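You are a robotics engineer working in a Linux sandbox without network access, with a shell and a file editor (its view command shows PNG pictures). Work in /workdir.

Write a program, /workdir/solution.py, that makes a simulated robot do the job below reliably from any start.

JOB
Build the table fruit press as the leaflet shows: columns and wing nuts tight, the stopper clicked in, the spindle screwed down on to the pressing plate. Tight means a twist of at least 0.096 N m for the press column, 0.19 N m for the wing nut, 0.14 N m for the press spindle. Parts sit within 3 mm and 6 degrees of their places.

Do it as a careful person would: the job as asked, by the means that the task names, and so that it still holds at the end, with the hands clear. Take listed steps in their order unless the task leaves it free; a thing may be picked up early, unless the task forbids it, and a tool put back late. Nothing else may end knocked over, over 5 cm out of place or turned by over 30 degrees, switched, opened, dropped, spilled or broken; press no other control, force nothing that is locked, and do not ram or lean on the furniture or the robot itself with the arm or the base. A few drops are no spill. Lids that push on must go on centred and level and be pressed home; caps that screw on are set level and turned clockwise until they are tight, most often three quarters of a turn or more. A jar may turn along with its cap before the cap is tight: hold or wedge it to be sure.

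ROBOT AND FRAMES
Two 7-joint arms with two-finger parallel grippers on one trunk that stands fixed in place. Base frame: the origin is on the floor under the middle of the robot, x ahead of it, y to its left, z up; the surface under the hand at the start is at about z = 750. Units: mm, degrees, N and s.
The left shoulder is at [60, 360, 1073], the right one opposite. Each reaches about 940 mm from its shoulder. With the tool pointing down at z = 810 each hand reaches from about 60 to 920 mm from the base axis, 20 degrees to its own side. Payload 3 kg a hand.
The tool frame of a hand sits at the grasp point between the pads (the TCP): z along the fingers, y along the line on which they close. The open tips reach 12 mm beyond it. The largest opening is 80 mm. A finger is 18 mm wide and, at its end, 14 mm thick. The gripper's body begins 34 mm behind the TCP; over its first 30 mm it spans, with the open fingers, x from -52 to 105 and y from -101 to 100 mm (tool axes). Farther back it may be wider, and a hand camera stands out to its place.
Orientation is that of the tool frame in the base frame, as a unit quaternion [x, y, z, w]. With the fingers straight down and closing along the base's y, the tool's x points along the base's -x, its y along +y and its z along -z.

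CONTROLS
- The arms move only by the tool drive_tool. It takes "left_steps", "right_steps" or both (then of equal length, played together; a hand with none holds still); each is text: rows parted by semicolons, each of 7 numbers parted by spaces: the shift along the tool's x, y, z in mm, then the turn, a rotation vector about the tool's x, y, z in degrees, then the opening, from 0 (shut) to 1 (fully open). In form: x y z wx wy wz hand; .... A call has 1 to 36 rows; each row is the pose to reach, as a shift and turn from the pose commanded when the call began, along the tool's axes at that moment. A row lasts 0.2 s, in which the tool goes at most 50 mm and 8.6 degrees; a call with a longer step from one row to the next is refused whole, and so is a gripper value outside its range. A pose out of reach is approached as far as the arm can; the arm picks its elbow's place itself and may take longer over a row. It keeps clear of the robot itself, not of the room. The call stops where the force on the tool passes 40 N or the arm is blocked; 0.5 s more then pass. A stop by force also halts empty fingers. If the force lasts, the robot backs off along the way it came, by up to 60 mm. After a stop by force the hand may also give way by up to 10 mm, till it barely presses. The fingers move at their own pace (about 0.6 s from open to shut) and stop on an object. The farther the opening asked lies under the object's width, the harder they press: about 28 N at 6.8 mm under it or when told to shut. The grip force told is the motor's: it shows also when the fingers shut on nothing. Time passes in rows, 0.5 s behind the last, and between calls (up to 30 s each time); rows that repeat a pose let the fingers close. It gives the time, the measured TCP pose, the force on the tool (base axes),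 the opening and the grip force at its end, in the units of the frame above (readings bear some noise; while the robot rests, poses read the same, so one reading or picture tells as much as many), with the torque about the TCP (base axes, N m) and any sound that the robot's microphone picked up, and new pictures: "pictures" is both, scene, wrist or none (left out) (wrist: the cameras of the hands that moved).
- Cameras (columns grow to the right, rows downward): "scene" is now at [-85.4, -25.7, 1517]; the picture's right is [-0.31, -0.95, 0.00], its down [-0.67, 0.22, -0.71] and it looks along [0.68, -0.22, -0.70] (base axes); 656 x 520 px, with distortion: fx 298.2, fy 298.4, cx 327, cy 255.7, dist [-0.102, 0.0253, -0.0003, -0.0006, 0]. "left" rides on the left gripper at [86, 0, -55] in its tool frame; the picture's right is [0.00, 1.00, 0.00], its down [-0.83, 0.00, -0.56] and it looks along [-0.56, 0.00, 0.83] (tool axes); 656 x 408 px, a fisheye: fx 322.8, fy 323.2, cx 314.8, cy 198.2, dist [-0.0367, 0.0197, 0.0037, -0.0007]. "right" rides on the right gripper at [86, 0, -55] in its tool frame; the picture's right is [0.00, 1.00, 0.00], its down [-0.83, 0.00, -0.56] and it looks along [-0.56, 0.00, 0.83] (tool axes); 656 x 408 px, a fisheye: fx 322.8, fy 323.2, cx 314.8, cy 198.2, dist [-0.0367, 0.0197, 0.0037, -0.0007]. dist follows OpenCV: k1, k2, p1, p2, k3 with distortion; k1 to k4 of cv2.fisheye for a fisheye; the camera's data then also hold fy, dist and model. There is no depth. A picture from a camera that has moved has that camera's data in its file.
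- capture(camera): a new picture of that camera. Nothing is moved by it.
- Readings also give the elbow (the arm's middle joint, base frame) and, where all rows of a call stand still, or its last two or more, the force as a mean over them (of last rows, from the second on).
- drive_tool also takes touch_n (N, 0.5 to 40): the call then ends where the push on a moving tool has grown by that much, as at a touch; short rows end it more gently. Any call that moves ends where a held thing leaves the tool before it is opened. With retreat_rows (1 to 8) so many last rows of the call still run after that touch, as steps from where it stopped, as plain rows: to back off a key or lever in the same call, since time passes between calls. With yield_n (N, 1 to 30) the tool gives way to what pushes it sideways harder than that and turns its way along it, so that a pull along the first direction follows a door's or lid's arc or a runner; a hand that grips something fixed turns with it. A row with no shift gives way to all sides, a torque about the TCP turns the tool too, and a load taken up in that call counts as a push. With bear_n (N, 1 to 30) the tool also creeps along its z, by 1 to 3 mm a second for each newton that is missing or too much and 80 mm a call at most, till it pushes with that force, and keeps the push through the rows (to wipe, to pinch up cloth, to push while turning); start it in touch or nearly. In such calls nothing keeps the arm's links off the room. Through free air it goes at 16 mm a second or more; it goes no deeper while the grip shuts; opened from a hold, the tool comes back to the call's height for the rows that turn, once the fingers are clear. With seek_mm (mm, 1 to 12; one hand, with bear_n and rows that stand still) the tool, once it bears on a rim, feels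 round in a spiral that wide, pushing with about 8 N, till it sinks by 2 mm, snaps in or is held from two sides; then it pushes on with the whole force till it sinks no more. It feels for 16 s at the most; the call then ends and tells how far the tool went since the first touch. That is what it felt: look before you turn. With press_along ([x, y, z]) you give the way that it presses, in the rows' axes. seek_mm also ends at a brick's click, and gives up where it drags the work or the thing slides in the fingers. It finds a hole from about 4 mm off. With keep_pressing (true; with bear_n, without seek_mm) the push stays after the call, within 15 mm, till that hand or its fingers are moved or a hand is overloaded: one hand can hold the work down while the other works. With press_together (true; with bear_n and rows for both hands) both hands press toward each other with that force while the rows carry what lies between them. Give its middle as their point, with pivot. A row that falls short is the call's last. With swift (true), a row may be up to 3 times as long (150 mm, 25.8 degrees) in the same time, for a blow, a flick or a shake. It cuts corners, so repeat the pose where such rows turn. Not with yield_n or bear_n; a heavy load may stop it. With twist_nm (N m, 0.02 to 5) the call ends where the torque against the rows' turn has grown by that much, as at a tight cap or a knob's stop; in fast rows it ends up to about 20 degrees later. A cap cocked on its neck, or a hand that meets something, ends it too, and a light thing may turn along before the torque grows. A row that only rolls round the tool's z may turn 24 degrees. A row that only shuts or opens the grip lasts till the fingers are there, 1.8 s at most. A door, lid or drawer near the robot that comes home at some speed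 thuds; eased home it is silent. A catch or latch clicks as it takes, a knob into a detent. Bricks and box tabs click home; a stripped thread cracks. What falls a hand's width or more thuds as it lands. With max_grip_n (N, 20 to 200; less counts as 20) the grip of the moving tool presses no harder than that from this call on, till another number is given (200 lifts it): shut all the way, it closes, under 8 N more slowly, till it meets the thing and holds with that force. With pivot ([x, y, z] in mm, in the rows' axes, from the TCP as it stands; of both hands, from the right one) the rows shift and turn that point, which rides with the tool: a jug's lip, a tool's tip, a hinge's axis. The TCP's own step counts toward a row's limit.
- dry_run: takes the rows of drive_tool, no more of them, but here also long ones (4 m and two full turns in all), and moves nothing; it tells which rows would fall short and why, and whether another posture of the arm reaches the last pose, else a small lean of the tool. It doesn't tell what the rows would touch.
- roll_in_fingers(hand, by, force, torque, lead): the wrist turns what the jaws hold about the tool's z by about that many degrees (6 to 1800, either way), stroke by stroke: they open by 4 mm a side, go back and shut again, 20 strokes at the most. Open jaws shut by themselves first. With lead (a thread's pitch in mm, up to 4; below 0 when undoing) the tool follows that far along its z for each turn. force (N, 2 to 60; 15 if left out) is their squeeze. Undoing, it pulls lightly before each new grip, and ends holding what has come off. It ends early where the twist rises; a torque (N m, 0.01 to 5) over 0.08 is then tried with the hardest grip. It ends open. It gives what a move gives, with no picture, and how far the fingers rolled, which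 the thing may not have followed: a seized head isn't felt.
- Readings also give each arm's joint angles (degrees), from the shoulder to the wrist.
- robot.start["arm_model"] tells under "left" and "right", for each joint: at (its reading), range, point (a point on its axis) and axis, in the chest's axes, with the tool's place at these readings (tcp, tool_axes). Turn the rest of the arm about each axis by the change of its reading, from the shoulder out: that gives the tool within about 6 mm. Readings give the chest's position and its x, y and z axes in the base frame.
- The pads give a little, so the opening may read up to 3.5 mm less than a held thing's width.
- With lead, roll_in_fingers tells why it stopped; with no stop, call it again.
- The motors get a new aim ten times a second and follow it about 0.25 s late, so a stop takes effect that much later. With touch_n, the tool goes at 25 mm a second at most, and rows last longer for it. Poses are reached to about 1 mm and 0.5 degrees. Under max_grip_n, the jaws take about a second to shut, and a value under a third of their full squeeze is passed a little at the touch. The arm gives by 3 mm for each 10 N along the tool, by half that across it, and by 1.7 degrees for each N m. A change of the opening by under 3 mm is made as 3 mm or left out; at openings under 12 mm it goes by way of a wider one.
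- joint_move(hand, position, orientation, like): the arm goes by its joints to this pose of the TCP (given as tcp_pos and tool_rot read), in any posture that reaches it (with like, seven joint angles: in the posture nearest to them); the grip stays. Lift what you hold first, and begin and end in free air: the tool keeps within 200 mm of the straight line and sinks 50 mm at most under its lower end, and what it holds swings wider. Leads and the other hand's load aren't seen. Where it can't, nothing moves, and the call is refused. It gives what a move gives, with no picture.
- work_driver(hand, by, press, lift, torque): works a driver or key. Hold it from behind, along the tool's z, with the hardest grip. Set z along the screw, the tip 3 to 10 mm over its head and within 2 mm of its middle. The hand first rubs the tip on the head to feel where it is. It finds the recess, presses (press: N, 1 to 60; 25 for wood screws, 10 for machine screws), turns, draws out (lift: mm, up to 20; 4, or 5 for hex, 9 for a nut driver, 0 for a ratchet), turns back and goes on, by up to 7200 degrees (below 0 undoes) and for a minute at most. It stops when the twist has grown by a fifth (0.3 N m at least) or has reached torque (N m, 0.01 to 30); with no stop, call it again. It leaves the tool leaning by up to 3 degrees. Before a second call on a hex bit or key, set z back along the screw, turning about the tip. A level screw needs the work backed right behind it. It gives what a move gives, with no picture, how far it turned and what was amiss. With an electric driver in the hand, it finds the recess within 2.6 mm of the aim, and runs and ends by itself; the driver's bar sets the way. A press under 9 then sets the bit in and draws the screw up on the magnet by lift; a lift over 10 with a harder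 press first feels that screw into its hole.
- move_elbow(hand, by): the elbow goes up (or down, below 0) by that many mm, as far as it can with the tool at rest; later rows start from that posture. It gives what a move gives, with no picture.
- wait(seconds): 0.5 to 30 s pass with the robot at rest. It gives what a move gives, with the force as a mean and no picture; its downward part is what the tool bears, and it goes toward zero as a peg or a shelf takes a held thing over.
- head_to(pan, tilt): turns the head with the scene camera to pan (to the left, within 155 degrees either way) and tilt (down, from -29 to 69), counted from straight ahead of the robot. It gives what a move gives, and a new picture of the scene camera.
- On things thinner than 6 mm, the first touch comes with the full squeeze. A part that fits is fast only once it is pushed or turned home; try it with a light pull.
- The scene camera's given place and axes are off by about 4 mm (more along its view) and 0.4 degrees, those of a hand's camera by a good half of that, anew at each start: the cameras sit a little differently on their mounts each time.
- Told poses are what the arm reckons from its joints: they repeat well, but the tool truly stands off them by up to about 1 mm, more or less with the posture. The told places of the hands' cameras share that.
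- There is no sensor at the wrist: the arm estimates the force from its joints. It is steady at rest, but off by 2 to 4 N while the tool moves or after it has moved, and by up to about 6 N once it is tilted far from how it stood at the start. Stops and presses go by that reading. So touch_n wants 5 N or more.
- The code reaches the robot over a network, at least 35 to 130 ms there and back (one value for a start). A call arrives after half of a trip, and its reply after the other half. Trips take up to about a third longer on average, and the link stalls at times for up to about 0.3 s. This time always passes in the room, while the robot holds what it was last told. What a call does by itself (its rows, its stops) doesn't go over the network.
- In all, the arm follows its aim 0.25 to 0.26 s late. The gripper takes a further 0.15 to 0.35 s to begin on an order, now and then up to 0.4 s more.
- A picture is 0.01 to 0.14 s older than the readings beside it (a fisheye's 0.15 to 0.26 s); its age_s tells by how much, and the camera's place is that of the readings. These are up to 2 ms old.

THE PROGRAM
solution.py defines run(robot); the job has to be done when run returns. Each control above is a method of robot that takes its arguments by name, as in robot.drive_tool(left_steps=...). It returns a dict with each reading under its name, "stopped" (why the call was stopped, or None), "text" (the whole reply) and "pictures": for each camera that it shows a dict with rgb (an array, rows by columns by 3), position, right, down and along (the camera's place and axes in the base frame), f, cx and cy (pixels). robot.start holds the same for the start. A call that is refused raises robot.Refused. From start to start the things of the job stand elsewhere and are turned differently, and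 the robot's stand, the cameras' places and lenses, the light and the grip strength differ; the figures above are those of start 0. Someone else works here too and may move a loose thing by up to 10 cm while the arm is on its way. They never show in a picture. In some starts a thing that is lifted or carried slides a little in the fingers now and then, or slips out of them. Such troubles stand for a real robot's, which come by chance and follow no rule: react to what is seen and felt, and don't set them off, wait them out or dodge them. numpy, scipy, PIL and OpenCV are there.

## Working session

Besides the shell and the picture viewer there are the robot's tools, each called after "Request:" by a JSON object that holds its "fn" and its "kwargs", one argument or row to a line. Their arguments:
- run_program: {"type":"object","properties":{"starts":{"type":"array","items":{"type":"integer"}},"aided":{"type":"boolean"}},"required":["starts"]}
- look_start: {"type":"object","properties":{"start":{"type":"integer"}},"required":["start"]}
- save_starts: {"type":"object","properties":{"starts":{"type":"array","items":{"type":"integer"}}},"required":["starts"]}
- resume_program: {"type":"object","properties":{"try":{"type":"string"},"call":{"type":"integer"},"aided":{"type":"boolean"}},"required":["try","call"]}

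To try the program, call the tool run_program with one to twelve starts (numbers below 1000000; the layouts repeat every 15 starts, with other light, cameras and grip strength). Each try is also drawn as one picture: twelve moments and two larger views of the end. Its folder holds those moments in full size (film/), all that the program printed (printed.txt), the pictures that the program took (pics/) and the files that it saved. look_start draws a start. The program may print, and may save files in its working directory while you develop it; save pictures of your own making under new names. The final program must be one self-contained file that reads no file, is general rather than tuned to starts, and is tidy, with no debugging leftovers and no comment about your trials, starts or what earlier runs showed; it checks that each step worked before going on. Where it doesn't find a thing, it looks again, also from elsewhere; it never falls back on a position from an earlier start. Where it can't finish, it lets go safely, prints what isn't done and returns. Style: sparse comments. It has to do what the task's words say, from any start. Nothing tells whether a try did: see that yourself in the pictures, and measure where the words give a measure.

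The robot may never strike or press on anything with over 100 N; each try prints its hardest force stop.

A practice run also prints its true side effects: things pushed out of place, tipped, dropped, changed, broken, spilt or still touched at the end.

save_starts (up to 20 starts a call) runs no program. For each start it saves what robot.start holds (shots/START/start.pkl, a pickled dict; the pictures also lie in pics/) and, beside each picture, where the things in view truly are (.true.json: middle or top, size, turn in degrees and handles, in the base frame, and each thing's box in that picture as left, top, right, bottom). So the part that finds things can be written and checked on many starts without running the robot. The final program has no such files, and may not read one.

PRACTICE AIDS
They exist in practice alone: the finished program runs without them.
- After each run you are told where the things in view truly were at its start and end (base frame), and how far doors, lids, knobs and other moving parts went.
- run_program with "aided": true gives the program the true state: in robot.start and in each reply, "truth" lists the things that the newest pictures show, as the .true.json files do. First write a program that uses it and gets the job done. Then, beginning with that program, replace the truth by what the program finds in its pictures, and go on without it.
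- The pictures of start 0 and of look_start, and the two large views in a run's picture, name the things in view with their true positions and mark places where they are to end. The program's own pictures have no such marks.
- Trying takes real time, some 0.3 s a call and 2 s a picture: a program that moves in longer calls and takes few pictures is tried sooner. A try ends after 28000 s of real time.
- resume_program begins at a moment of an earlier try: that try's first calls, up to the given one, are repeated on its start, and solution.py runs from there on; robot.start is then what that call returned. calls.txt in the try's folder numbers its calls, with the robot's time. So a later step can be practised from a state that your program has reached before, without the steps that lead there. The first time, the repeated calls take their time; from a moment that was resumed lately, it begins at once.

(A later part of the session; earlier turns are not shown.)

```bash
cd /workdir; cat src/20_shapes.py src/35_world.py
```

```text
# ---------------------------------------------------------------- shapes

def placed(edges, pose):
    vectors = (edges[:, 3:12].reshape(-1, 3) @ pose[:3, :3].T).reshape(-1, 9)
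    return np.c_[carry(pose, edges[:, :3]), vectors, edges[:, 12:]]


def prism(outline, low, high, pose=np.eye(4), smooth=False, hollow=False, seen=True, hard=True):
    """A convex solid: its face planes and points along its edges.

    An edge point is a row of place, direction, two face normals, sharpness and length.
    """
    ring = np.c_[np.array(outline, float), np.zeros(len(outline))]
    sides = np.roll(ring, -1, 0) - ring
    normals = np.cross(sides, Z) / norm(sides, axis=1)[:, None]
    facing = -normals if hollow else normals
    spacing = 3 if seen else 8
    rows = []

    def edge(start, way, one, two, sharp, bulge=False):
        count = max(1, round(norm(way) / spacing))
        for k in range(count):
            point, along = start + way * (k + 0.5) / count, way / norm(way)
            if bulge:
                point[:2] *= norm(start[:2]) / norm(point[:2])
                along = np.cross(Z, point) / norm(point[:2])
            rows.append([*point, *along, *one, *two, sharp, norm(way) / count])

    for k, corner in enumerate(ring):
        edge(corner + low * Z, sides[k], facing[k], -Z, True, smooth)
        edge(corner + high * Z, sides[k], facing[k], Z, True, smooth)
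        if not hollow:
            edge(corner + low * Z, (high - low) * Z, facing[k - 1], facing[k], not smooth)
    planes = np.r_[np.c_[normals, -(normals * ring).sum(1)], [[0, 0, -1, low], [0, 0, 1, -high]]]
    planes = planes[np.arange(18) % len(planes)] @ inverse(pose)
    return dict(edges=placed(np.array(rows), pose), planes=planes, seen=seen, hard=hard and not hollow)


def block(x0, x1, y0, y1, z0, z1, pose=np.eye(4), **how):
    return prism([(x0, y0), (x1, y0), (x1, y1), (x0, y1)], z0, z1, pose, **how)


def rod(radius, low, high, x=0, y=0, rot=np.eye(3), z=0, **how):
    outline = [radius * heading(a)[:2] for a in np.arange(16) * 22.5]
    return prism(outline, low, high, frame((x, y, z), rot), smooth=True, **how)


def tube(inner, outer, low, high):
    """A ring: round edges for the eye, straight pieces for what it hides and blocks."""
    a, b = heading(-15)[:2], heading(15)[:2]
    corner = min(1.04 * inner, outer - 1.5)
    pieces = [prism([corner * a, outer * a, outer * b, corner * b], low, high, frame(rot=turn(Z, 30 * k)), seen=False)
              for k in range(12)]
    return [rod(outer, low, high, hard=False), rod(inner, low, high, hollow=True), *pieces]


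def lathe(*profile):
    """The outline, for the eye alone, of a smooth body with these radii at these heights."""
    points = np.array([(radius, 0, z) for radius, z in profile], float)
    ways = np.diff(points, axis=0)
    normals, lengths = unit(np.cross(Y, ways)), norm(ways, axis=1)
    rows = [[*point, *Y, *one, *two, 0, 0.39 * point[0]] for point, one, two in zip(points[1:], normals, normals[1:])]
    for point, way, normal, length, count in zip(points, ways, normals, lengths, np.ceil(lengths / 3)):
        rows += [[*(point + way * share), *unit(way), *turn(Z, -11.25) @ normal, *turn(Z, 11.25) @ normal, 0, length / count]
                 for share in (np.arange(count) + 0.5) / count]
    edges = [placed(np.array(rows), frame(rot=turn(Z, 22.5 * k))) for k in range(16)]
    return dict(edges=np.concatenate(edges), seen=True, hard=False)


class Shape:
    def __init__(self, *solids):
        hard = [solid for solid in solids if solid['hard']]
        self.edges = np.concatenate([solid['edges'] for solid in solids if solid['seen']] or [np.zeros((0, 14))])
        self.planes = np.array([solid['planes'] for solid in hard])
        self.pieces = [solid['edges'][:, :3] for solid in hard]
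        self.points = np.concatenate(self.pieces)
        self.middle = (self.points.min(0) + self.points.max(0)) / 2
        self.radius = norm(self.points - self.middle, axis=1).max()


class Thing:
    def __init__(self, shape, pose):
        self.shape = shape
        self.pose = self.first_pose = pose

    @property
    def middle(self):
        return carry(self.pose, self.shape.middle)


# Sizes are those of the kit. Parts have their origin at the foot, with z up as they are mounted.
SIDEWAYS = turn(X, 90)
POCKETS = [frame(50 * heading(36 * k), turn(Z, 36 * k)) for k in range(10)]
SLOTS = [frame((x, 188 + 46 * k, 4)) for k in range(5) for x in (-78, -22)]
WING = [(7, 1.5), (19.4, 13), (18.7, 20.4), (12, 20.2), (7, 9)]

BASE = Shape(
    *tube(82, 85, 18, 40), *tube(42, 59.6, 24, 40), rod(82, 18, 24, seen=False),
    *[block(-4.6, 4.6, -11.6, 11.6, 24, 40, pocket, hollow=True) for pocket in POCKETS],
    *[block(-69.7, 69.7, y - 13.5, y + 13.5, 0, 17.6) for y in (-105, 105)],
    *[block(-15.4, 15.4, y - 18.5, y + 18.5, 17.6, 35.4) for y in (-102.6, 102.6)],
    *[rod(3.8, 35.4, 49.5, 0, y) for y in (-105, 105)],
    rod(10, 23, 24.5, -71), rod(5.3, 24, 24.5, -71, hollow=True))
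BOARD = Shape(
    block(-140, 190, -410, 410, -12, 0),
    block(-102, -78, -202, -178, 0, 12.3), rod(5, 0, 12.3, -90, -190, hollow=True),
    block(-33.3, 3.3, -323.3, -286.7, 0, 26), rod(6.2, 0, 26, -15, -305, hollow=True),
    *[rod(3.5, 0, 8, x, y) for x, y in ((-90, -270), (-90, -340), (-15, -190), (50, -190))],
    *[block(135, 165, y - 5, y + 5, 0, 10) for y in (-50, 50)],
    *[block(x - 6, x + 6, y - 14.7, y + 14.7, 0, 8.7) for x in (-77, 77) for y in (-105, 105)],
    *[block(-49.5, 49.5, y - 6, y + 6, 0, 8.7) for y in (-127, 127)],
    block(-89.6, -10.4, 170, 390, 0, 17.5),
    *[block(-4.8, 4.8, -12, 12, 0, 13.5, slot, hollow=True) for slot in SLOTS])
LABEL = Shape(block(-133, -111, -55, 55, 0, 0.3))
TABLE = Shape(block(0, 825, -618, 618, -5, 0))
LEAFLET = Shape(block(0, 4, -210, 210, 3, 301, frame(rot=turn(Y, 29))))

STOPPER = Shape(rod(4.7, 0, 7), rod(7.7, 7, 25), rod(9, 25, 37), rod(7.6, 38.3, 38.4))
COLUMN = Shape(rod(8, 0, 97), rod(4, 97, 127))
SLAT = Shape(block(-4.3, 4.3, -11.5, 11.5, 0, 84.5))
HOOP = Shape(rod(58.2, 0, 18.8, hard=False), rod(46.4, 16, 18.8, hollow=True), *tube(46.4, 60, 0, 18.8)[2:],
             block(58.2, 77, -6.6, 6.6, 0, 19), block(-77, -58.2, -6.6, 6.6, 0, 19))
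PLATE = Shape(rod(40.5, 0, 12), rod(14, 12, 98.5))
BAR = Shape(block(-15, 15, -120, 120, 0, 18), rod(13, 18, 22), rod(6.5, 0, 22, hollow=True),
            *[rod(4.5, 0, 18, 0, y, hollow=True) for y in (-105, 105)])
NUT = Shape(rod(8.3, 0, 10.1), rod(4, 0, 10.1, hollow=True),
            *[prism(WING, -1.75, 1.75, frame(rot=turn(Z, a) @ SIDEWAYS)) for a in (0, 180)])
SPINDLE = Shape(lathe((0, -1), (2, -0.6), (3.7, 0.6), (4.6, 2.4), (4.85, 4), (4.85, 62.6)), rod(2.5, -1, 2, seen=False),
                rod(5.2, 2, 62.6, seen=False), rod(9.8, 62.6, 79), rod(4.85, -41.5, 41.5, rot=turn(Y, 90), z=71.7))

FINGER = Shape(block(-9, 9, 0, 14, -7, 12, seen=False),
               prism([(0, -7), (14, -7), (26, -25), (26, -34), (8, -34)][::-1], -10, 10,
                     frame(rot=np.array([Y, Z, X]).T), seen=False))
PAD = Shape(block(-8.7, 8.7, 0, 9.3, -6.3, 8.8), block(8.6, 8.7, 9.3, 14.2, -6, 9))
PAD.edges = PAD.edges[(PAD.edges[:, 1] > 2) & ((PAD.edges[:, 1] < 9) | (PAD.edges[:, 0] > 8.65) & (PAD.edges[:, 5] > 0.9))]
PALM = Shape(block(-22, 22, -102, 102, -100, -33, seen=False), block(-54, -22, -20, 20, -86, -43, seen=False))
CAMERA = Shape(block(70, 110, -17, 17, -84, -45, seen=False), block(22, 70, -15, 15, -100, -72, seen=False))
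LENS = frame((86, 0, -55), np.array([[0, -0.8265, -0.563], [1, 0, 0], [0, -0.563, 0.8265]]))


def fingers(gap):
    return [frame(gap / 2 * y, np.array([X, y, Z])) for y in (Y, -Y)]


# ---------------------------------------------------------------- the kit

class Grip:
    """Where the middle of the pads meets a part. With no `axis` they may close from any side of it.

    A `rough` grip serves only to lay the part down elsewhere. Where the axis slopes by less than `level` degrees,
    the pads close level instead.
    """

    def __init__(self, point, axis, width, cost=0.0, rough=False, level=0):
        self.point, self.axis, self.width = np.array(point, float), axis, width
        self.cost, self.rough, self.level = cost, rough, level


class Thread:
    """How far a part sinks and turns till it is tight, and the way of the fingers between strokes.

    `loose` is the twist that the wrist may read while the part runs freely; a stroke stops at `limit`.
    """

    def __init__(self, travel, degrees, loose, limit, stroke, opening, lift=0):
        self.travel, self.degrees, self.loose, self.limit = travel, degrees, loose, limit
        self.stroke, self.opening, self.lift = stroke, opening, lift

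    def sunk(self, turned):
        return self.travel * min(1, turned / self.degrees)


class Kind:
    """A kind of part.

    `rests` are the ways in which it can lie, each with the turn after which it looks the same. `seats` are its
    places on the base and `stands` those on the board, each with the depth by which it enters them.
    """

    def __init__(self, name, shape, rests, grips, seats, stands=(), rounded=False, thread=None, least=0.24):
        self.name, self.shape, self.rests, self.grips = name, shape, rests, grips
        self.seats, self.stands, self.rounded, self.thread, self.least = seats, stands, rounded, thread, least
        self.travel = thread.travel if thread else 0


class Part(Thing):
    """A part; its pose is None while it is held or lost. `hints` are poses in which it may have been left."""

    def __init__(self, kind, pose=None):
        super().__init__(kind.shape, pose)
        self.kind, self.in_stand = kind, pose is not None
        self.seat, self.proof, self.fast, self.done, self.tries = None, 0, False, False, 0
        self.last_seen, self.doubted, self.hints, self.views = None, np.zeros(3), [], []


LEVEL = np.eye(3)
PINS = [frame((x, y, 0)) for x, y in ((-15, -190), (50, -190), (-90, -270), (-90, -340))]
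RISERS = frame((150, 0, 10))
KINDS = {kind.name: kind for kind in (
    Kind('stopper', STOPPER, [(turn(X, 86), 360), (turn(X, 180), 0)],
         [Grip((0, 0, 31.5), None, 17.5), Grip((0, 0, 34), None, 17.5, 0.4), Grip((0, 0, 36), None, 17.5, 1.2),
          Grip((0, 0, 24), None, 17, 1, rough=True), Grip((0, 0, 13), None, 15.4, 1, rough=True),
          Grip((0, 0, 19.2), Z, 38.4, 2, rough=True)],
         seats=[(frame((-71, 0, 18.5)), 5.8)], stands=[(frame((-90, -190, 5.3)), 7)], rounded=True),
    Kind('column', COLUMN, [(LEVEL, 0), (SIDEWAYS, 360)],
         [Grip((0, 0, 94), None, 15.7), Grip((0, 0, 75), None, 15.7, rough=True)],
         seats=[(frame((0, y, 40)), 9.5) for y in (-105, 105)], stands=[(pin, 8) for pin in PINS],
         rounded=True, thread=Thread(4, 1050, 0.06, 0.25, 270, 25), least=0.18),
    Kind('slat', SLAT, [(turn(Y, 90), 180), (SIDEWAYS, 180), (LEVEL, 180)],
         [Grip((0, 0, 78), X, 8.4)] + [Grip((0, 0, z), axis, width, (92 - z) / 20, rough=True)
                                       for z in (76, 66, 44) for axis, width in ((X, 8.4), (Y, 22.6))],
         seats=[(moved(pocket, 24 * Z), 16) for pocket in POCKETS], stands=[(slot, 13.5) for slot in SLOTS], least=0.34),
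    Kind('hoop', HOOP, [(LEVEL, 180)],
         [Grip((x, 0, 13), Y, 13.6) for x in (-70, 70)]
         + [Grip(53 * heading(a) + 13 * Z, heading(a), 15.5, 2, rough=True) for a in (45, 90, 135, 225, 270, 315)],
         seats=[(frame((0, 0, 93)), 16)], least=0.3),
    Kind('plate', PLATE, [(LEVEL, 0), (turn(X, 107), 360)],
         [Grip((0, 0, 84), None, 27.8), Grip((0, 0, 90), None, 27.8, 0.5), Grip((0, 0, 55), None, 27.8, 1, rough=True)],
         seats=[(frame((0, 0, 24)), 16)], rounded=True, least=0.3),
    Kind('bar', BAR, [(LEVEL, 180), (turn(Y, 90), 360)],
         [Grip((0, 0, 13), X, 30), Grip((0, 25, 9), Z, 18, 2, rough=True)]
         + [Grip((0, y, 13), X, 30, abs(y) / 30, rough=abs(y) > 80) for y in (-100, -72, 72, 100)],
         seats=[(frame((0, 0, 133)), 30)], least=0.4),
    Kind('nut', NUT, [(LEVEL, 180), (turn(X, 124), 360), *[(SIDEWAYS @ turn(Z, a), 360) for a in (-19, 19)]],
         [Grip((0, 0, 10.7), Y, 16.1), Grip((0, 0, 14.5), X, 38.4, 1, rough=True, level=11)]
         + [Grip((x, 0, 11), turn(Y, -1.3 * x) @ X, 27.5, rough=True, level=30) for x in (-5.5, 5.5)]
         + [Grip((x, 0, 17), Y, 3.5, 3, rough=True) for x in (-18.5, 18.5)],
         seats=[(frame((0, y, 157.7)), 5.3) for y in (-105, 105)], thread=Thread(6.7, 2190, 0.22, 0.45, 180, 45)),
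    Kind('spindle', SPINDLE, [(turn(X, 86), 360), (turn(X, 180), 180)],
         [Grip((0, 0, 72), Y, 19.5)] + [Grip((0, 0, z), None, 11.5, (44 - z) / 9, rough=True) for z in (44, 38, 28, 18)]
         + [Grip((x, 0, 71.7), axis, 9.6, 3, rough=True) for x in (-28, 28) for axis in (Y, Z)],
         seats=[(frame((0, 0, 136)), 19)], stands=[(frame((-15, -305, 2)), 24)],
         thread=Thread(13, 1400, 0.18, 0.45, 180, 32, 22), least=0.28))}


# ---------------------------------------------------------------- the table top

@functools.lru_cache(48)
def footprint(shape, pose_bytes):
    """The top of a shape, in tenths of a millimetre, as pieces of a height map."""
    pose, patches = np.frombuffer(pose_bytes).reshape(4, 4), []
    for points, planes in zip(shape.pieces, shape.planes @ inverse(pose)):
        cells = carry(pose, points)[:, :2] - Relief.CORNER
        low = np.clip(cells.min(0) - 5, 0, Relief.SIZE).astype(int)
        high = np.clip(cells.max(0) + 6, 0, Relief.SIZE).astype(int)
        x, y = (np.arange(low[k], high[k], dtype=np.float32) + Relief.CORNER[k] for k in (0, 1))
        top, bottom = np.inf, -np.inf
        for a, b, c, d in np.unique(planes, axis=0).tolist():
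            level = -(a * x[:, None] + b * y + d) / (c if abs(c) > 1e-4 else 1e-4)
            top, bottom = (np.minimum(top, level), bottom) if c > -1e-4 else (top, np.maximum(bottom, level))
        patches.append((np.s_[low[0]:high[0], low[1]:high[1]], np.where(top >= bottom, 10 * top + 0.5, 0).astype(np.int16)))
    return patches


class Relief:
    """A height map of things, which can be read with the things widened or narrowed."""
    CORNER, SIZE = (370, -920), (830, 1640)

    def __init__(self, things):
        self.maps = {0: np.zeros(self.SIZE, np.int16)}
        for thing in things:
            for cells, top in footprint(thing.shape, thing.pose.tobytes()):
                np.maximum(self.maps[0][cells], top, out=self.maps[0][cells])

    def height(self, points, widen=0):
        if widen not in self.maps:
            form = cv2.MORPH_ELLIPSE if abs(widen) < 10 else cv2.MORPH_RECT
            kernel = cv2.getStructuringElement(form, (2 * abs(widen) + 1,) * 2)
            self.maps[widen] = (cv2.dilate if widen > 0 else cv2.erode)(self.maps[0], kernel)
        x, y = (np.clip(points[..., k] - (self.CORNER[k] - 0.5), 0, self.SIZE[k] - 1).astype(np.int32) for k in (0, 1))
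        return self.maps[widen].take(x * self.SIZE[1] + y) * np.float32(0.1)

    def rise(self, points, widen=0):
        """How far the points have to rise to be clear."""
        return (self.height(points, widen) - points[..., 2]).max(-1)


def oddness(views, table, skipped, points):
    """How thickly unexplained edges lie about each point, in the views that show it against the table."""
    levels = [np.full(len(points), np.nan)]
    for view in views:
        uv, distance = view.project(points), norm(points - view.eye, axis=1)
        bare = view.cover(table, 0) & ~view.hidden & ~view.cover(skipped, 2)
        shown = view.inside(uv, 12) & bare[view.cell(uv)] & (distance < 480)
        dense = cv2.GaussianBlur((view.strange & bare).astype(np.float32), (0, 0), 9)
        levels.append(np.where(shown, np.minimum(dense[view.cell(uv)], 0.1), np.nan))
    count = np.isfinite(levels).sum(0)
    return (np.nansum(np.sqrt(levels), 0) / (count + 0.5)) ** 2


def attitudes(kind, at, ground, odd):
    """How a part may be turned that rests near a point; if `odd`, when it leans on something."""
    if odd:
        return [turn(Z, yaw) @ turn(X, lean) @ turn(Z, roll) for yaw in range(0, 360, 15) for lean in range(18, 163, 18)
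                for roll in range(0, 1 if kind.rounded else 180, 45)]
    radius, leans = kind.shape.radius, [LEVEL]
    around = np.array([heading(a) for a in range(0, 360, 30)])
    slope = np.clip(ground.height(at + 0.8 * radius * around), at[2] - 14, at[2] + 14) @ around
    if norm(slope) > 8:
        leans += [turn(unit(np.cross(slope, Z)), share * np.degrees(12 / radius)) for share in (0.4, 0.8, 1.2)]
    return [lean @ turn(Z, yaw) @ rest for rest, period in kind.rests for lean in leans for yaw in range(0, max(period, 1), 12)]


def guesses(shape, at, rots, views, ground):
    """For each attitude, the likeliest pose near a point with the shape on the ground; the best first."""
    step = 1.2 + shape.radius / 17
    shifts, found = grid(*[step * np.arange(-7, 8)] * 2), []
    for rot in rots:
        pose = frame(at - rot @ shape.middle, rot)
        points = carry(pose, shape.points[::len(shape.points) // 80 + 1])
        rise = ground.rise(points + shifts[:, None], -3)
        scores = sweep(shape, moved(pose, np.median(rise) * Z), shifts + np.outer(rise - np.median(rise), Z), views, 0.7 * step)
        best = scores.argmax()
        found.append((scores[best], moved(pose, shifts[best] + rise[best] * Z)))
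    return sorted(found, key=lambda guess: -guess[0])


def anneal(shape, pose, views, ground):
    """The likeliest pose near this one with the shape on the ground, leaning or not, by a shrinking cloud of tries."""
    chance, scatter = np.random.default_rng(0), np.diag([4.0, 4, 1, 11, 11, 8]) ** 2
    for blur in np.geomspace(2 + shape.radius / 30, 0.5, 16):
        changes, middle = chance.multivariate_normal(np.zeros(6), scatter, 400), carry(pose, shape.middle)
        rise = ground.rise(displaced(carry(pose, shape.points[::len(shape.points) // 250 + 1]), changes, middle), -1)
        changes[:, 2] += rise - np.clip(rise, -2, 1.5)
        best = changes[np.argsort(-sweep(shape, pose, changes, views, blur, 200))[:40]]
        scatter = (scatter + best.T @ best / len(best)) / 2
        pose = frame(middle) @ nudge(best.mean(0)) @ frame(-middle) @ pose
    return pose


def nearest_rest(kind, rest, down):
    """A way to rest, spun about the part's axis to come nearest to how it rests now."""
    return max((rest @ turn(Z, a) for a in range(0, 360, 3 if kind.rounded else 180)), key=lambda rot: -rot[2] @ down)


def rested(kind, pose, ground):
    """The nearest pose in which a part lies on level ground."""
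    down = downward(pose)
    rest = max((nearest_rest(kind, rest, down) for rest, _ in kind.rests), key=lambda rot: -rot[2] @ down)
    pose = spun(pose, between(-rest[2], down), 1, kind.shape.middle)
    return moved(pose, ground.rise(carry(pose, kind.shape.points), -2) * Z)


def settle(kind, pose, views, things, spread, rough=True):
    """Fits a part. Gives the agreement and the pose."""
    shape = kind.shape
    pivot = frame(carry(pose, shape.middle), turn(Z, bearing(pose[:3, 2])))
    if rough:
        pose = fit(shape, pose, views, things, spread, pivot, (7, 5, 4, 3))
        if not kind.rounded and tilt(pose) < 30:
            pose = slide(shape, [spun(pose, Z, a) for a in range(0, 180, 5)], np.zeros((1, 3)), views, 1.2)
    pose = fit(shape, pose, views, things, spread, pivot, (4, 3, 2, 2) if rough else (2, 2))
    taken = any(norm(carry(pose, shape.middle) - thing.middle) < 9 for thing in things if thing.shape is shape)
    return 0 if taken else agreement(shape, pose, views, things), pose


def polish(kind, pose, views, things, ground):
    """Fits a part as lying level and, in doubt, as leaning."""
    shape = kind.shape
    best = settle(kind, rested(kind, pose, ground), views, things, (4, 4, 0.01, 4 if shape is SPINDLE else 0.01, 0.01, 10))
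    if best[0] < kind.least + 0.05 or shape is SPINDLE or np.ptp(ground.height(carry(best[1], shape.points))) > 1:
        for start in (pose, best[1]):
            score, found = settle(kind, anneal(shape, start, views, ground), views, things, (2, 2, 2, 3, 3, 3), False)
            best = best_of([best, (score - (0.01 if shape is SPINDLE else 0.04), found)])
    score, pose = best
    rise = ground.rise(carry(pose, shape.points), -2)
    return score * (ground.height(carry(pose, shape.middle)) > 0), moved(pose, rise * Z) if abs(rise) < 2.5 else pose


def oddities(views, things, ground, shape, near):
    """The places where unexplained edges lie thickest, on all the table or near a point."""
    points = grid(np.arange(380, 1150, 5), np.arange(-890, 690, 5))
    points[:, 2] = ground.height(points, 6)
    points = points[(points[:, 2] > 0) & (Relief([t for t in things if t.shape is LEAFLET]).height(points, 12) == 0)]
    if near is not None:
        points = points[norm((points - near)[:, :2], axis=1) < 160]
    skipped = [thing for thing in things if isinstance(thing, Part) and (near is None or not thing.done)]
    heat, found = oddness(views, [thing for thing in things if thing.shape is TABLE], skipped, points + 8 * Z), []
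    while len(found) < 14 and heat.max(initial=0) > 0.004:
        at = points[heat.argmax()]
        for _ in range(3):
            close = norm((points - at)[:, :2], axis=1) < 1.2 * shape.radius
            at = heat[close] ** 2 @ points[close] / (heat[close] ** 2).sum()
        heat[heat.argmax()] = 0
        heat[norm((points - at)[:, :2], axis=1) < 8 + 0.6 * shape.radius] = 0
        found.append(np.r_[at[:2], ground.height(at)])
    return found


def locate(kind, views, things, near=None, hints=()):
    """How well the views show a part that is not among the things, and in which pose."""
    for view in views:
        view.explain(things)
    shape, best = kind.shape, (0, None)
    ground = Relief([thing for thing in things if not isinstance(thing, Part) or thing.done])
    for hint in hints:
        sunk = ground.rise(carry(hint, shape.points), -2)
        if abs(sunk) > 3:
            best = best_of([best, settle(kind, hint, views, things, (1.5, 1.5, 1, 2, 2, 4))])
        if sunk <= 3:
            best = best_of([best, polish(kind, hint, views, things, ground)])
    peaks = oddities(views, things, ground, shape, near)
    likeliest = [] if near is None else peaks[:2] + sorted(peaks[2:], key=lambda at: norm(at - near))[:1]
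    for at, propped in [(at, False) for at in peaks] + [(at, True) for at in likeliest]:
        if best[0] > kind.least + 0.09:
            break
        sharp = sorted((view for view in views if view.shows(at + 8 * Z)), key=lambda view: norm(view.eye - at))[:4]
        for score, pose in guesses(shape, at, attitudes(kind, at, ground, propped), sharp, ground)[:3]:
            if score > 0.5 * kind.least and best[0] < kind.least + 0.15:
                best = best_of([best, polish(kind, pose, sharp, things, ground)])
    return best
```

```bash
cd /workdir; cat src/40_plan.py
```

```text
# ---------------------------------------------------------------- planning

Grasp = collections.namedtuple('Grasp', 'pose opening width short cost rough')
Goal = collections.namedtuple('Goal', 'host local depth cost')
Leg = collections.namedtuple('Leg', 'cost arm grasp source goal')
BACK = frame(-35 * Z)
MOST_LEAN = 63


def skin(low, high, step):
    """Points on the faces of a box."""
    lines = [np.linspace(a, b, int(np.ceil((b - a) / step)) + 1) for a, b in zip(low, high)]
    points = np.stack(np.meshgrid(*lines), -1).reshape(-1, 3)
    return points[(np.isclose(points, low) | np.isclose(points, high)).any(1)]


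BODY = np.concatenate([skin(piece.min(0), piece.max(0), 17) for piece in PALM.pieces + CAMERA.pieces])
TIP = np.concatenate([skin((-9, 0, -7), (9, 14, 12), 6.4)] + [
    skin((-10, inner, z), (10, outer, z), 10) for z, inner, outer in ((-13, 2, 18), (-19, 4, 22), (-25, 5, 26), (-32, 8, 26))])
FACE = skin((-7, 0, -4.5), (7, 0, 10.5), 1.3)
BOWL = np.array([turn(Z, a) @ turn(Y, lean) @ -Z for lean, step in ((0, 360), (30, 60), (58, 36), (85, 30))
                 for a in range(0, 360, step)])


def tips(gap):
    return carry(np.array(fingers(gap)), TIP).reshape(-1, 3)


def meets(shape, points, margin=0):
    points = points[((points > shape.points.min(0) - 2) & (points < shape.points.max(0) + 2)).all(1)]
    return ((shape.planes[..., :3] @ points.T + shape.planes[..., 3:]).max(1) < margin).any()


def holds(shape, grasp):
    """Whether both pads meet the part, and nothing else of the hand does."""
    coming = np.concatenate([np.r_[tips(grasp.opening), BODY] - back * Z for back in (0, 12, 24)])
    pads = [carry(grasp.pose @ finger, FACE) for finger in fingers(grasp.width - 4)]
    return (all(meets(shape, pad) for pad in pads) and not meets(shape, carry(grasp.pose, coming), 1.5)
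            and not meets(shape, carry(grasp.pose, tips(grasp.width + 1.5))))


@functools.lru_cache(12)
def grasps(kind, down):
    """The ways to take a part that rests with this direction of it downward, as tool poses in its frame; the best first."""
    found, down, lying = [], unit(np.array(down)), abs(down[2]) < 0.9
    for grip, sign, skew in itertools.product(kind.grips, (1, -1), (0, -8, 8, -16, 16)):
        y = sign * (grip.axis if grip.axis is not None else unit(np.cross(Z, down)) if lying else Y)
        if abs(dot(y, down)) < np.sin(np.radians(grip.level)):
            y = turn(down, skew) @ unit(y - dot(y, down) * down)
        elif skew:
            continue
        below = unit(down - dot(down, y) * y)
        low = (kind.shape.points @ down).max() - grip.point @ down < 35
        for pitch in np.arange(-180, 180, 7.5):
            z = turn(y, pitch) @ (unit(y[2] * y - Z) if abs(y[2]) < 0.5 else below)
            if dot(z, down) < np.cos(np.radians(MOST_LEAN)) or abs(dot(y, down)) > 0.65:
                continue
            for short, spare in itertools.product((0, 2, 4, 6, 7.5, 9) if low or lying else (0, 3), (12, 7)):
                pose = frame(grip.point - short * below - 3 * z, np.array([np.cross(y, z), y, z]).T)
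                cost = grip.cost + 0.1 * short + (short / 7) ** 4 + 0.8 * (spare < 12) + abs(skew) / 6
                rough = grip.rough or bool(kind.thread and (pitch or short))
                found.append(Grasp(pose, grip.width + spare, grip.width, short, cost, rough))
    return sorted((grasp for grasp in found if holds(kind.shape, grasp)), key=lambda grasp: grasp.cost)


def crowding(balls, relief, widen):
    """How far an arm's links have to rise to be clear."""
    return relief.rise(balls[..., None, :] + GIRTH[:, None, None] * BOWL, widen).max(-1)


def strain(arm, tools, relief, lift=0):
    """What tool poses cost the arm: infinite where it can't take them, also when lifted or drawn back."""
    far, bend, roll, balls = arm.posture(tools)
    raised = tools.copy()
    raised[:, 2, 3] += lift
    far = np.maximum(far, arm.posture(raised)[0])
    cost = (np.degrees(np.arccos(np.clip(-tools[:, 2, 2], -1, 1))) / 35) ** 2 + abs(roll) / 900
    for value, easy, scale, most in ((far, 690, 22, 716), (bend, 5, 18, 34), (abs(roll), 135, 16, 158)):
        cost += np.where(value < most, (np.maximum(value - easy, 0) / scale) ** 2, np.inf)
    for pose, price in arm.shunned:
        alike = (tools[:, :3, :3] * pose[:3, :3]).sum((1, 2)) > 2.9
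        cost += price * alike * (norm(tools[:, :3, 3] - pose[:3, 3], axis=1) < 45)
    for back, widen, margin, price in ((0, 12, 10, np.inf), (35, 12, 10, np.inf), (10, 35, 25, 1.5)):
        live = np.flatnonzero(np.isfinite(cost))
        drawn = balls[live] - back * tools[live, None, :3, 2]
        near = relief.rise(drawn, 92) > -82
        cost[live[near]] += np.where(crowding(drawn[near], relief, widen) > -margin, price, 0)
    return cost


def passes(arm, joints, goals, relief):
    """How many of the goals an arm gets to from these joint angles, within their ranges and clear of things."""
    start, (low, high) = arm.chain(joints)[0], arm.model['range'].T
    for count, goal in enumerate(goals):
        for joints, balls in arm.follow(joints, arm.steps(start, [goal], 25, 6) + [goal]):
            if min(*joints - low, *high - joints) < 1 or crowding(balls, relief, 12) > -5:
                return count
        start = goal
    return len(goals)


def charge(cost, tools, relief, checks):
    """Adds to the cost of each pose at which points of the hand come too near to things."""
    for points, widen, margin, price in checks:
        live = np.flatnonzero(np.isfinite(cost))
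        for some in np.array_split(live, len(live) * len(points) // 100000 + 1):
            cost[some] += np.where(relief.rise(carry(tools[some], points), widen) > -margin, price, 0)
    return cost


def sight(relief, targets, tools):
    """Whether the way from each target to the hand's camera is free."""
    way = carry(tools, LENS[None, :3, 3]) - targets[:, None]
    return relief.rise(targets[:, None] + way * np.linspace(0.08, 0.8, 19)[:, None]) < 0


def prices(arm, options, poses, wanted, relief, lift):
    """The cost of holding a part with each grasp at each pose, for the wanted pairs."""
    table = np.full((len(options), len(poses)), np.inf)
    hands, lift = np.array([option.pose for option in options]), np.broadcast_to(lift, len(poses))
    wanted = wanted & (hands[:, :3, 2] @ -poses[:, 2, :3].T > np.cos(np.radians(MOST_LEAN)))
    sizes = np.array([(option.opening, option.width) for option in options])
    for opening, width in np.unique(sizes, axis=0):
        rows, columns = np.nonzero(wanted & (sizes == (opening, width)).all(1)[:, None])
        near = np.r_[tips(opening), tips(width)[::3]]
        checks = ((BODY[::11], 9, 5, np.inf), (near[::9], 2, 1, np.inf), (near, 2, 1, np.inf), (BODY, 9, 5, np.inf),
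                  (carry(BACK, near[::3]), 5, 1, np.inf), (carry(BACK, BODY), 9, 5, np.inf),
                  (near[::2], 5, 1, 0.6), (BODY[::3], 18, 12, 0.6))
        for first in range(0, len(rows), 5000):
            row, column = rows[first:first + 5000], columns[first:first + 5000]
            tools = poses[column] @ hands[row]
            cost = charge(strain(arm, tools, relief, lift[column]), tools, relief, checks)
            table[row, column] = cost + 0.4 * ~sight(relief, poses[column, :3, 3] + 25 * Z, moved_up(tools, 25))
    return table


def moved_up(poses, by):
    return frame(by * Z) @ poses


def legs(arms, kind, sources, goals, here, there):
    """For each of the poses in which a part may rest, the cheapest way to one of the goals, or None."""
    every = grasps(kind, tuple(downward(sources[0]).round(3))) if goals else []
    best, least = [None] * len(sources), np.full(len(sources), 1e6)
    sources, targets = np.array(sources), np.array([goal.host.pose @ goal.local for goal in goals])
    final, onward = np.array([goal.host.shape is BASE for goal in goals]), np.array([goal.cost for goal in goals])
    for first, arm in itertools.product(range(0, len(every), 200), arms):
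        options, lift = every[first:first + 200], np.where(final, 90, 30)
        allowed = ~np.outer([option.rough for option in options], final)
        take = np.add.outer([option.cost for option in options], norm(sources[:, :3, 3] - arm.pose[:3, 3], axis=1) / 1200)
        if len(sources) < 50:
            take += prices(arm, options, sources, allowed.any(1)[:, None] & (take + onward.min() < least), here, 30)
            leave = onward + prices(arm, options, targets, allowed & (onward < (least - take).max(1)[:, None]), there, lift)
        else:
            leave = onward + prices(arm, options, targets, allowed, there, lift)
            take += prices(arm, options, sources, take + leave.min(1)[:, None] < least, here, 30)
        total = take + leave.min(1)[:, None]
        for source, option in enumerate(total.argmin(0)):
            if total[option, source] < least[source]:
                least[source] = total[option, source]
                best[source] = Leg(least[source], arm, options[option], sources[source], goals[leave[option].argmin()])
    return best


def takings(part):
    """The poses in which a part may be gripped as if it stood so, each with a cost."""
    if part.kind.rounded:
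        return [(spun(part.pose, Z, a), 0) for a in range(0, 360, 15)]
    if part.shape is SLAT:
        flipped = spun(part.pose, X if abs(part.pose[2, 0]) > 0.7 else Y, 180, SLAT.middle)
        return [(pose, 0) for pose in (part.pose, flipped) if pose[2, 2] > -0.25]
    skews = (0, -4, 4, -8, 8, -11, 11, -14, 14) if part.shape is BAR else (0,)
    return [(spun(part.pose, Y, a, (0, 0, 13)), abs(a) / 4) for a in skews]


def places(kind, host, holes, others):
    """Goals at those of the seats or stands that are empty."""
    step = 15 if kind.rounded or kind.thread else 180
    return [Goal(host, spun(local, Z, a), depth, 0) for local, depth in holes for a in range(0, 360, step)
            if all(norm((host.pose @ local - thing.pose)[:3, 3]) > 15 for thing in others if thing.shape is kind.shape)]


def stands(kind, board, things):
    """Goals at those stands that no part is in the way of."""
    loose = Relief([thing for thing in things if isinstance(thing, Part)])
    return [goal for goal in places(kind, board, kind.stands, things)
            if not loose.height(carry(board.pose @ goal.local, kind.shape.points[::7]), 5).any()]


def spots(kind, rest, board, relief, near):
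    """Goals on bare, flat ground."""
    shape, found = kind.shape, []
    cloud = np.concatenate([scale * (shape.points[::len(shape.points) // 70 + 1] - shape.middle) for scale in (1, 0.6, 0.2)])
    centres = grid(np.arange(-122, 160, 35), np.arange(-490, 491, 35))
    for yaw in range(0, 360, 30):
        rot = turn(Z, yaw) @ rest
        points = carry(board.pose, centres[:, None] + cloud @ rot.T)
        top = relief.height(points, 12).max(1)
        flat = (top - relief.height(points, -6).min(1) < 0.7) & (abs(top - board.pose[2, 3] + 6) < 7)
        costs = norm((points.mean(1) - near)[:, :2], axis=1) / 400
        costs += sum(0.5 * (relief.height(points, widen).max(1) > top + 13) for widen in (22, 40))
        costs += 0.6 * (relief.height(points, -60).min(1) == 0)
        for centre, level, cost in zip(centres[flat], top[flat] - board.pose[2, 3], costs[flat]):
            pose = at_height(frame(centre - rot @ shape.middle, rot), level - (shape.points @ rot[2]).min())
            found.append(Goal(board, pose, 0, cost))
    return found


def leaning(kind, goals, down):
    """The goals, and the same with the part let go while it still leans towards how it rested before."""
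    found = list(goals)
    if goals and not goals[0].depth:
        first = goals[0].local
        way, points = between(downward(first), down), kind.shape.points
        for angle in {min(most, norm(way)) for most in (12, 24, 34)}:
            if angle > 1:
                lean = spun(np.eye(4), unit(way), -angle, kind.shape.middle)
                rise = frame((carry(first, points)[:, 2].min() - carry(first @ lean, points)[:, 2].min()) * Z)
                found += [goal._replace(local=rise @ goal.local @ lean, cost=goal.cost + (angle / 19) ** 2) for goal in goals]
    return found


def route(arms, part, base, board, now, later, direct=True, away_from=None):
    """The first leg of the cheapest way to a seat, by way of stands or bare ground if need be.

    The things stand as in `now` for that leg and as in `later` for those after it.
    """
    def apart(stop):
        points = carry(board.pose @ stop.local, kind.shape.points[::5])
        return ((away_from is None or norm((points - away_from)[:, :2], axis=1).min() > 115)
                and (not stop.depth or norm((board.pose @ stop.local)[:2, 3] - part.middle[:2]) > 8))

    sources, extras = zip(*takings(part))
    kind, down = part.kind, downward(sources[0])
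    here, there, both = Relief(now), Relief(later), Relief(now + later)
    rests = [LEVEL] if kind.shape in (HOOP, PLATE, BAR, NUT) else []
    lying = [nearest_rest(kind, rest, down) for rest, _ in kind.rests if abs(rest[2, 2]) < 0.9 and (not rests or down[2] > -0.7)]
    rests += sorted(lying, key=lambda rot: rot[2] @ down)[:1]
    stations = [functools.partial(stands, kind, board, now + later)] * bool(kind.stands) + [
        functools.partial(spots, kind, nearest_rest(kind, rest, down), board, both, part.middle) for rest in rests]
    onward = places(kind, base, kind.seats, later)
    goals, best = onward if direct else [], None
    for relays, station in enumerate([list] + stations):
        stops = station()
        if stops:
            ways = legs(arms, kind, [board.pose @ stop.local for stop in stops], onward, there, there)
            stops = [stop._replace(cost=stop.cost + way.cost + 3) for stop, way in zip(stops, ways) if way]
            stops.sort(key=lambda stop: stop.cost)
            goals = leaning(kind, list(filter(apart, stops))[:700], down)
            onward = onward + leaning(kind, stops[:700], down)
        for leg, extra in zip(legs(arms, kind, sources, goals, here, here), extras):
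            too_loose = leg and leg.goal.host is base and extra > 1
            if leg and not too_loose and (not best or leg.cost + extra < best.cost):
                best = leg._replace(cost=leg.cost + extra)
        if best and best.cost < 10 + 2.5 * relays:
            break
        goals = []
    return best


def viewpoint(arm, target, distance, relief, earlier):
    """The best pose, and its cost, from which the hand's camera sees a point other than as in the earlier views."""
    tools, costs = [], []
    for yaw, lean, farther in itertools.product(range(0, 360, 15), (0, 17, 34), (1, 1.2, 1.5)):
        rot = turn(Z, yaw) @ turn(Y, lean) @ DOWN
        along = rot @ LENS[:3, 2]
        tools.append(frame(target - farther * distance * along - rot @ LENS[:3, 3], rot))
        angles = [norm(between(unit(target - view.eye), along)) for view in earlier]
        costs.append(4 * (farther - 1) + 4 * sum(max(0, 1 - angle / 50) + (angle < 8) for angle in angles))
    tools = np.array(tools)
    costs += strain(arm, tools, relief) + abs(arm.posture(tools)[2] - arm.posture(arm.aim)[2]) / 250
    costs += 3 * ~sight(relief, np.tile(target + 4 * Z, (len(tools), 1)), tools)
    costs = charge(costs, tools, relief, [(np.r_[tips(80), BODY][::2], 22, 18, np.inf)])
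    return costs.min(), tools[costs.argmin()]


def overpass(arm, start, goal, relief, points):
    """The two corners of a way up, across and down that keeps the points clear of things."""
    level = max(start[2, 3], goal[2, 3])
    poses = np.array([at_height(start, level)] + arm.steps(at_height(start, level), [at_height(goal, level)], 20, 8))
    cloud = carry(poses, points)
    rise = max(0, relief.rise(cloud, 22).max() + 18, crowding(arm.posture(poses)[3], relief, 35).max() + 25)
    if norm((goal - start)[:2, 3]) > 60:
        rise = max(rise, 880 - cloud[..., 2].min())
    return [arm.in_reach(at_height(pose, level + rise)) for pose in (start, goal)]
```

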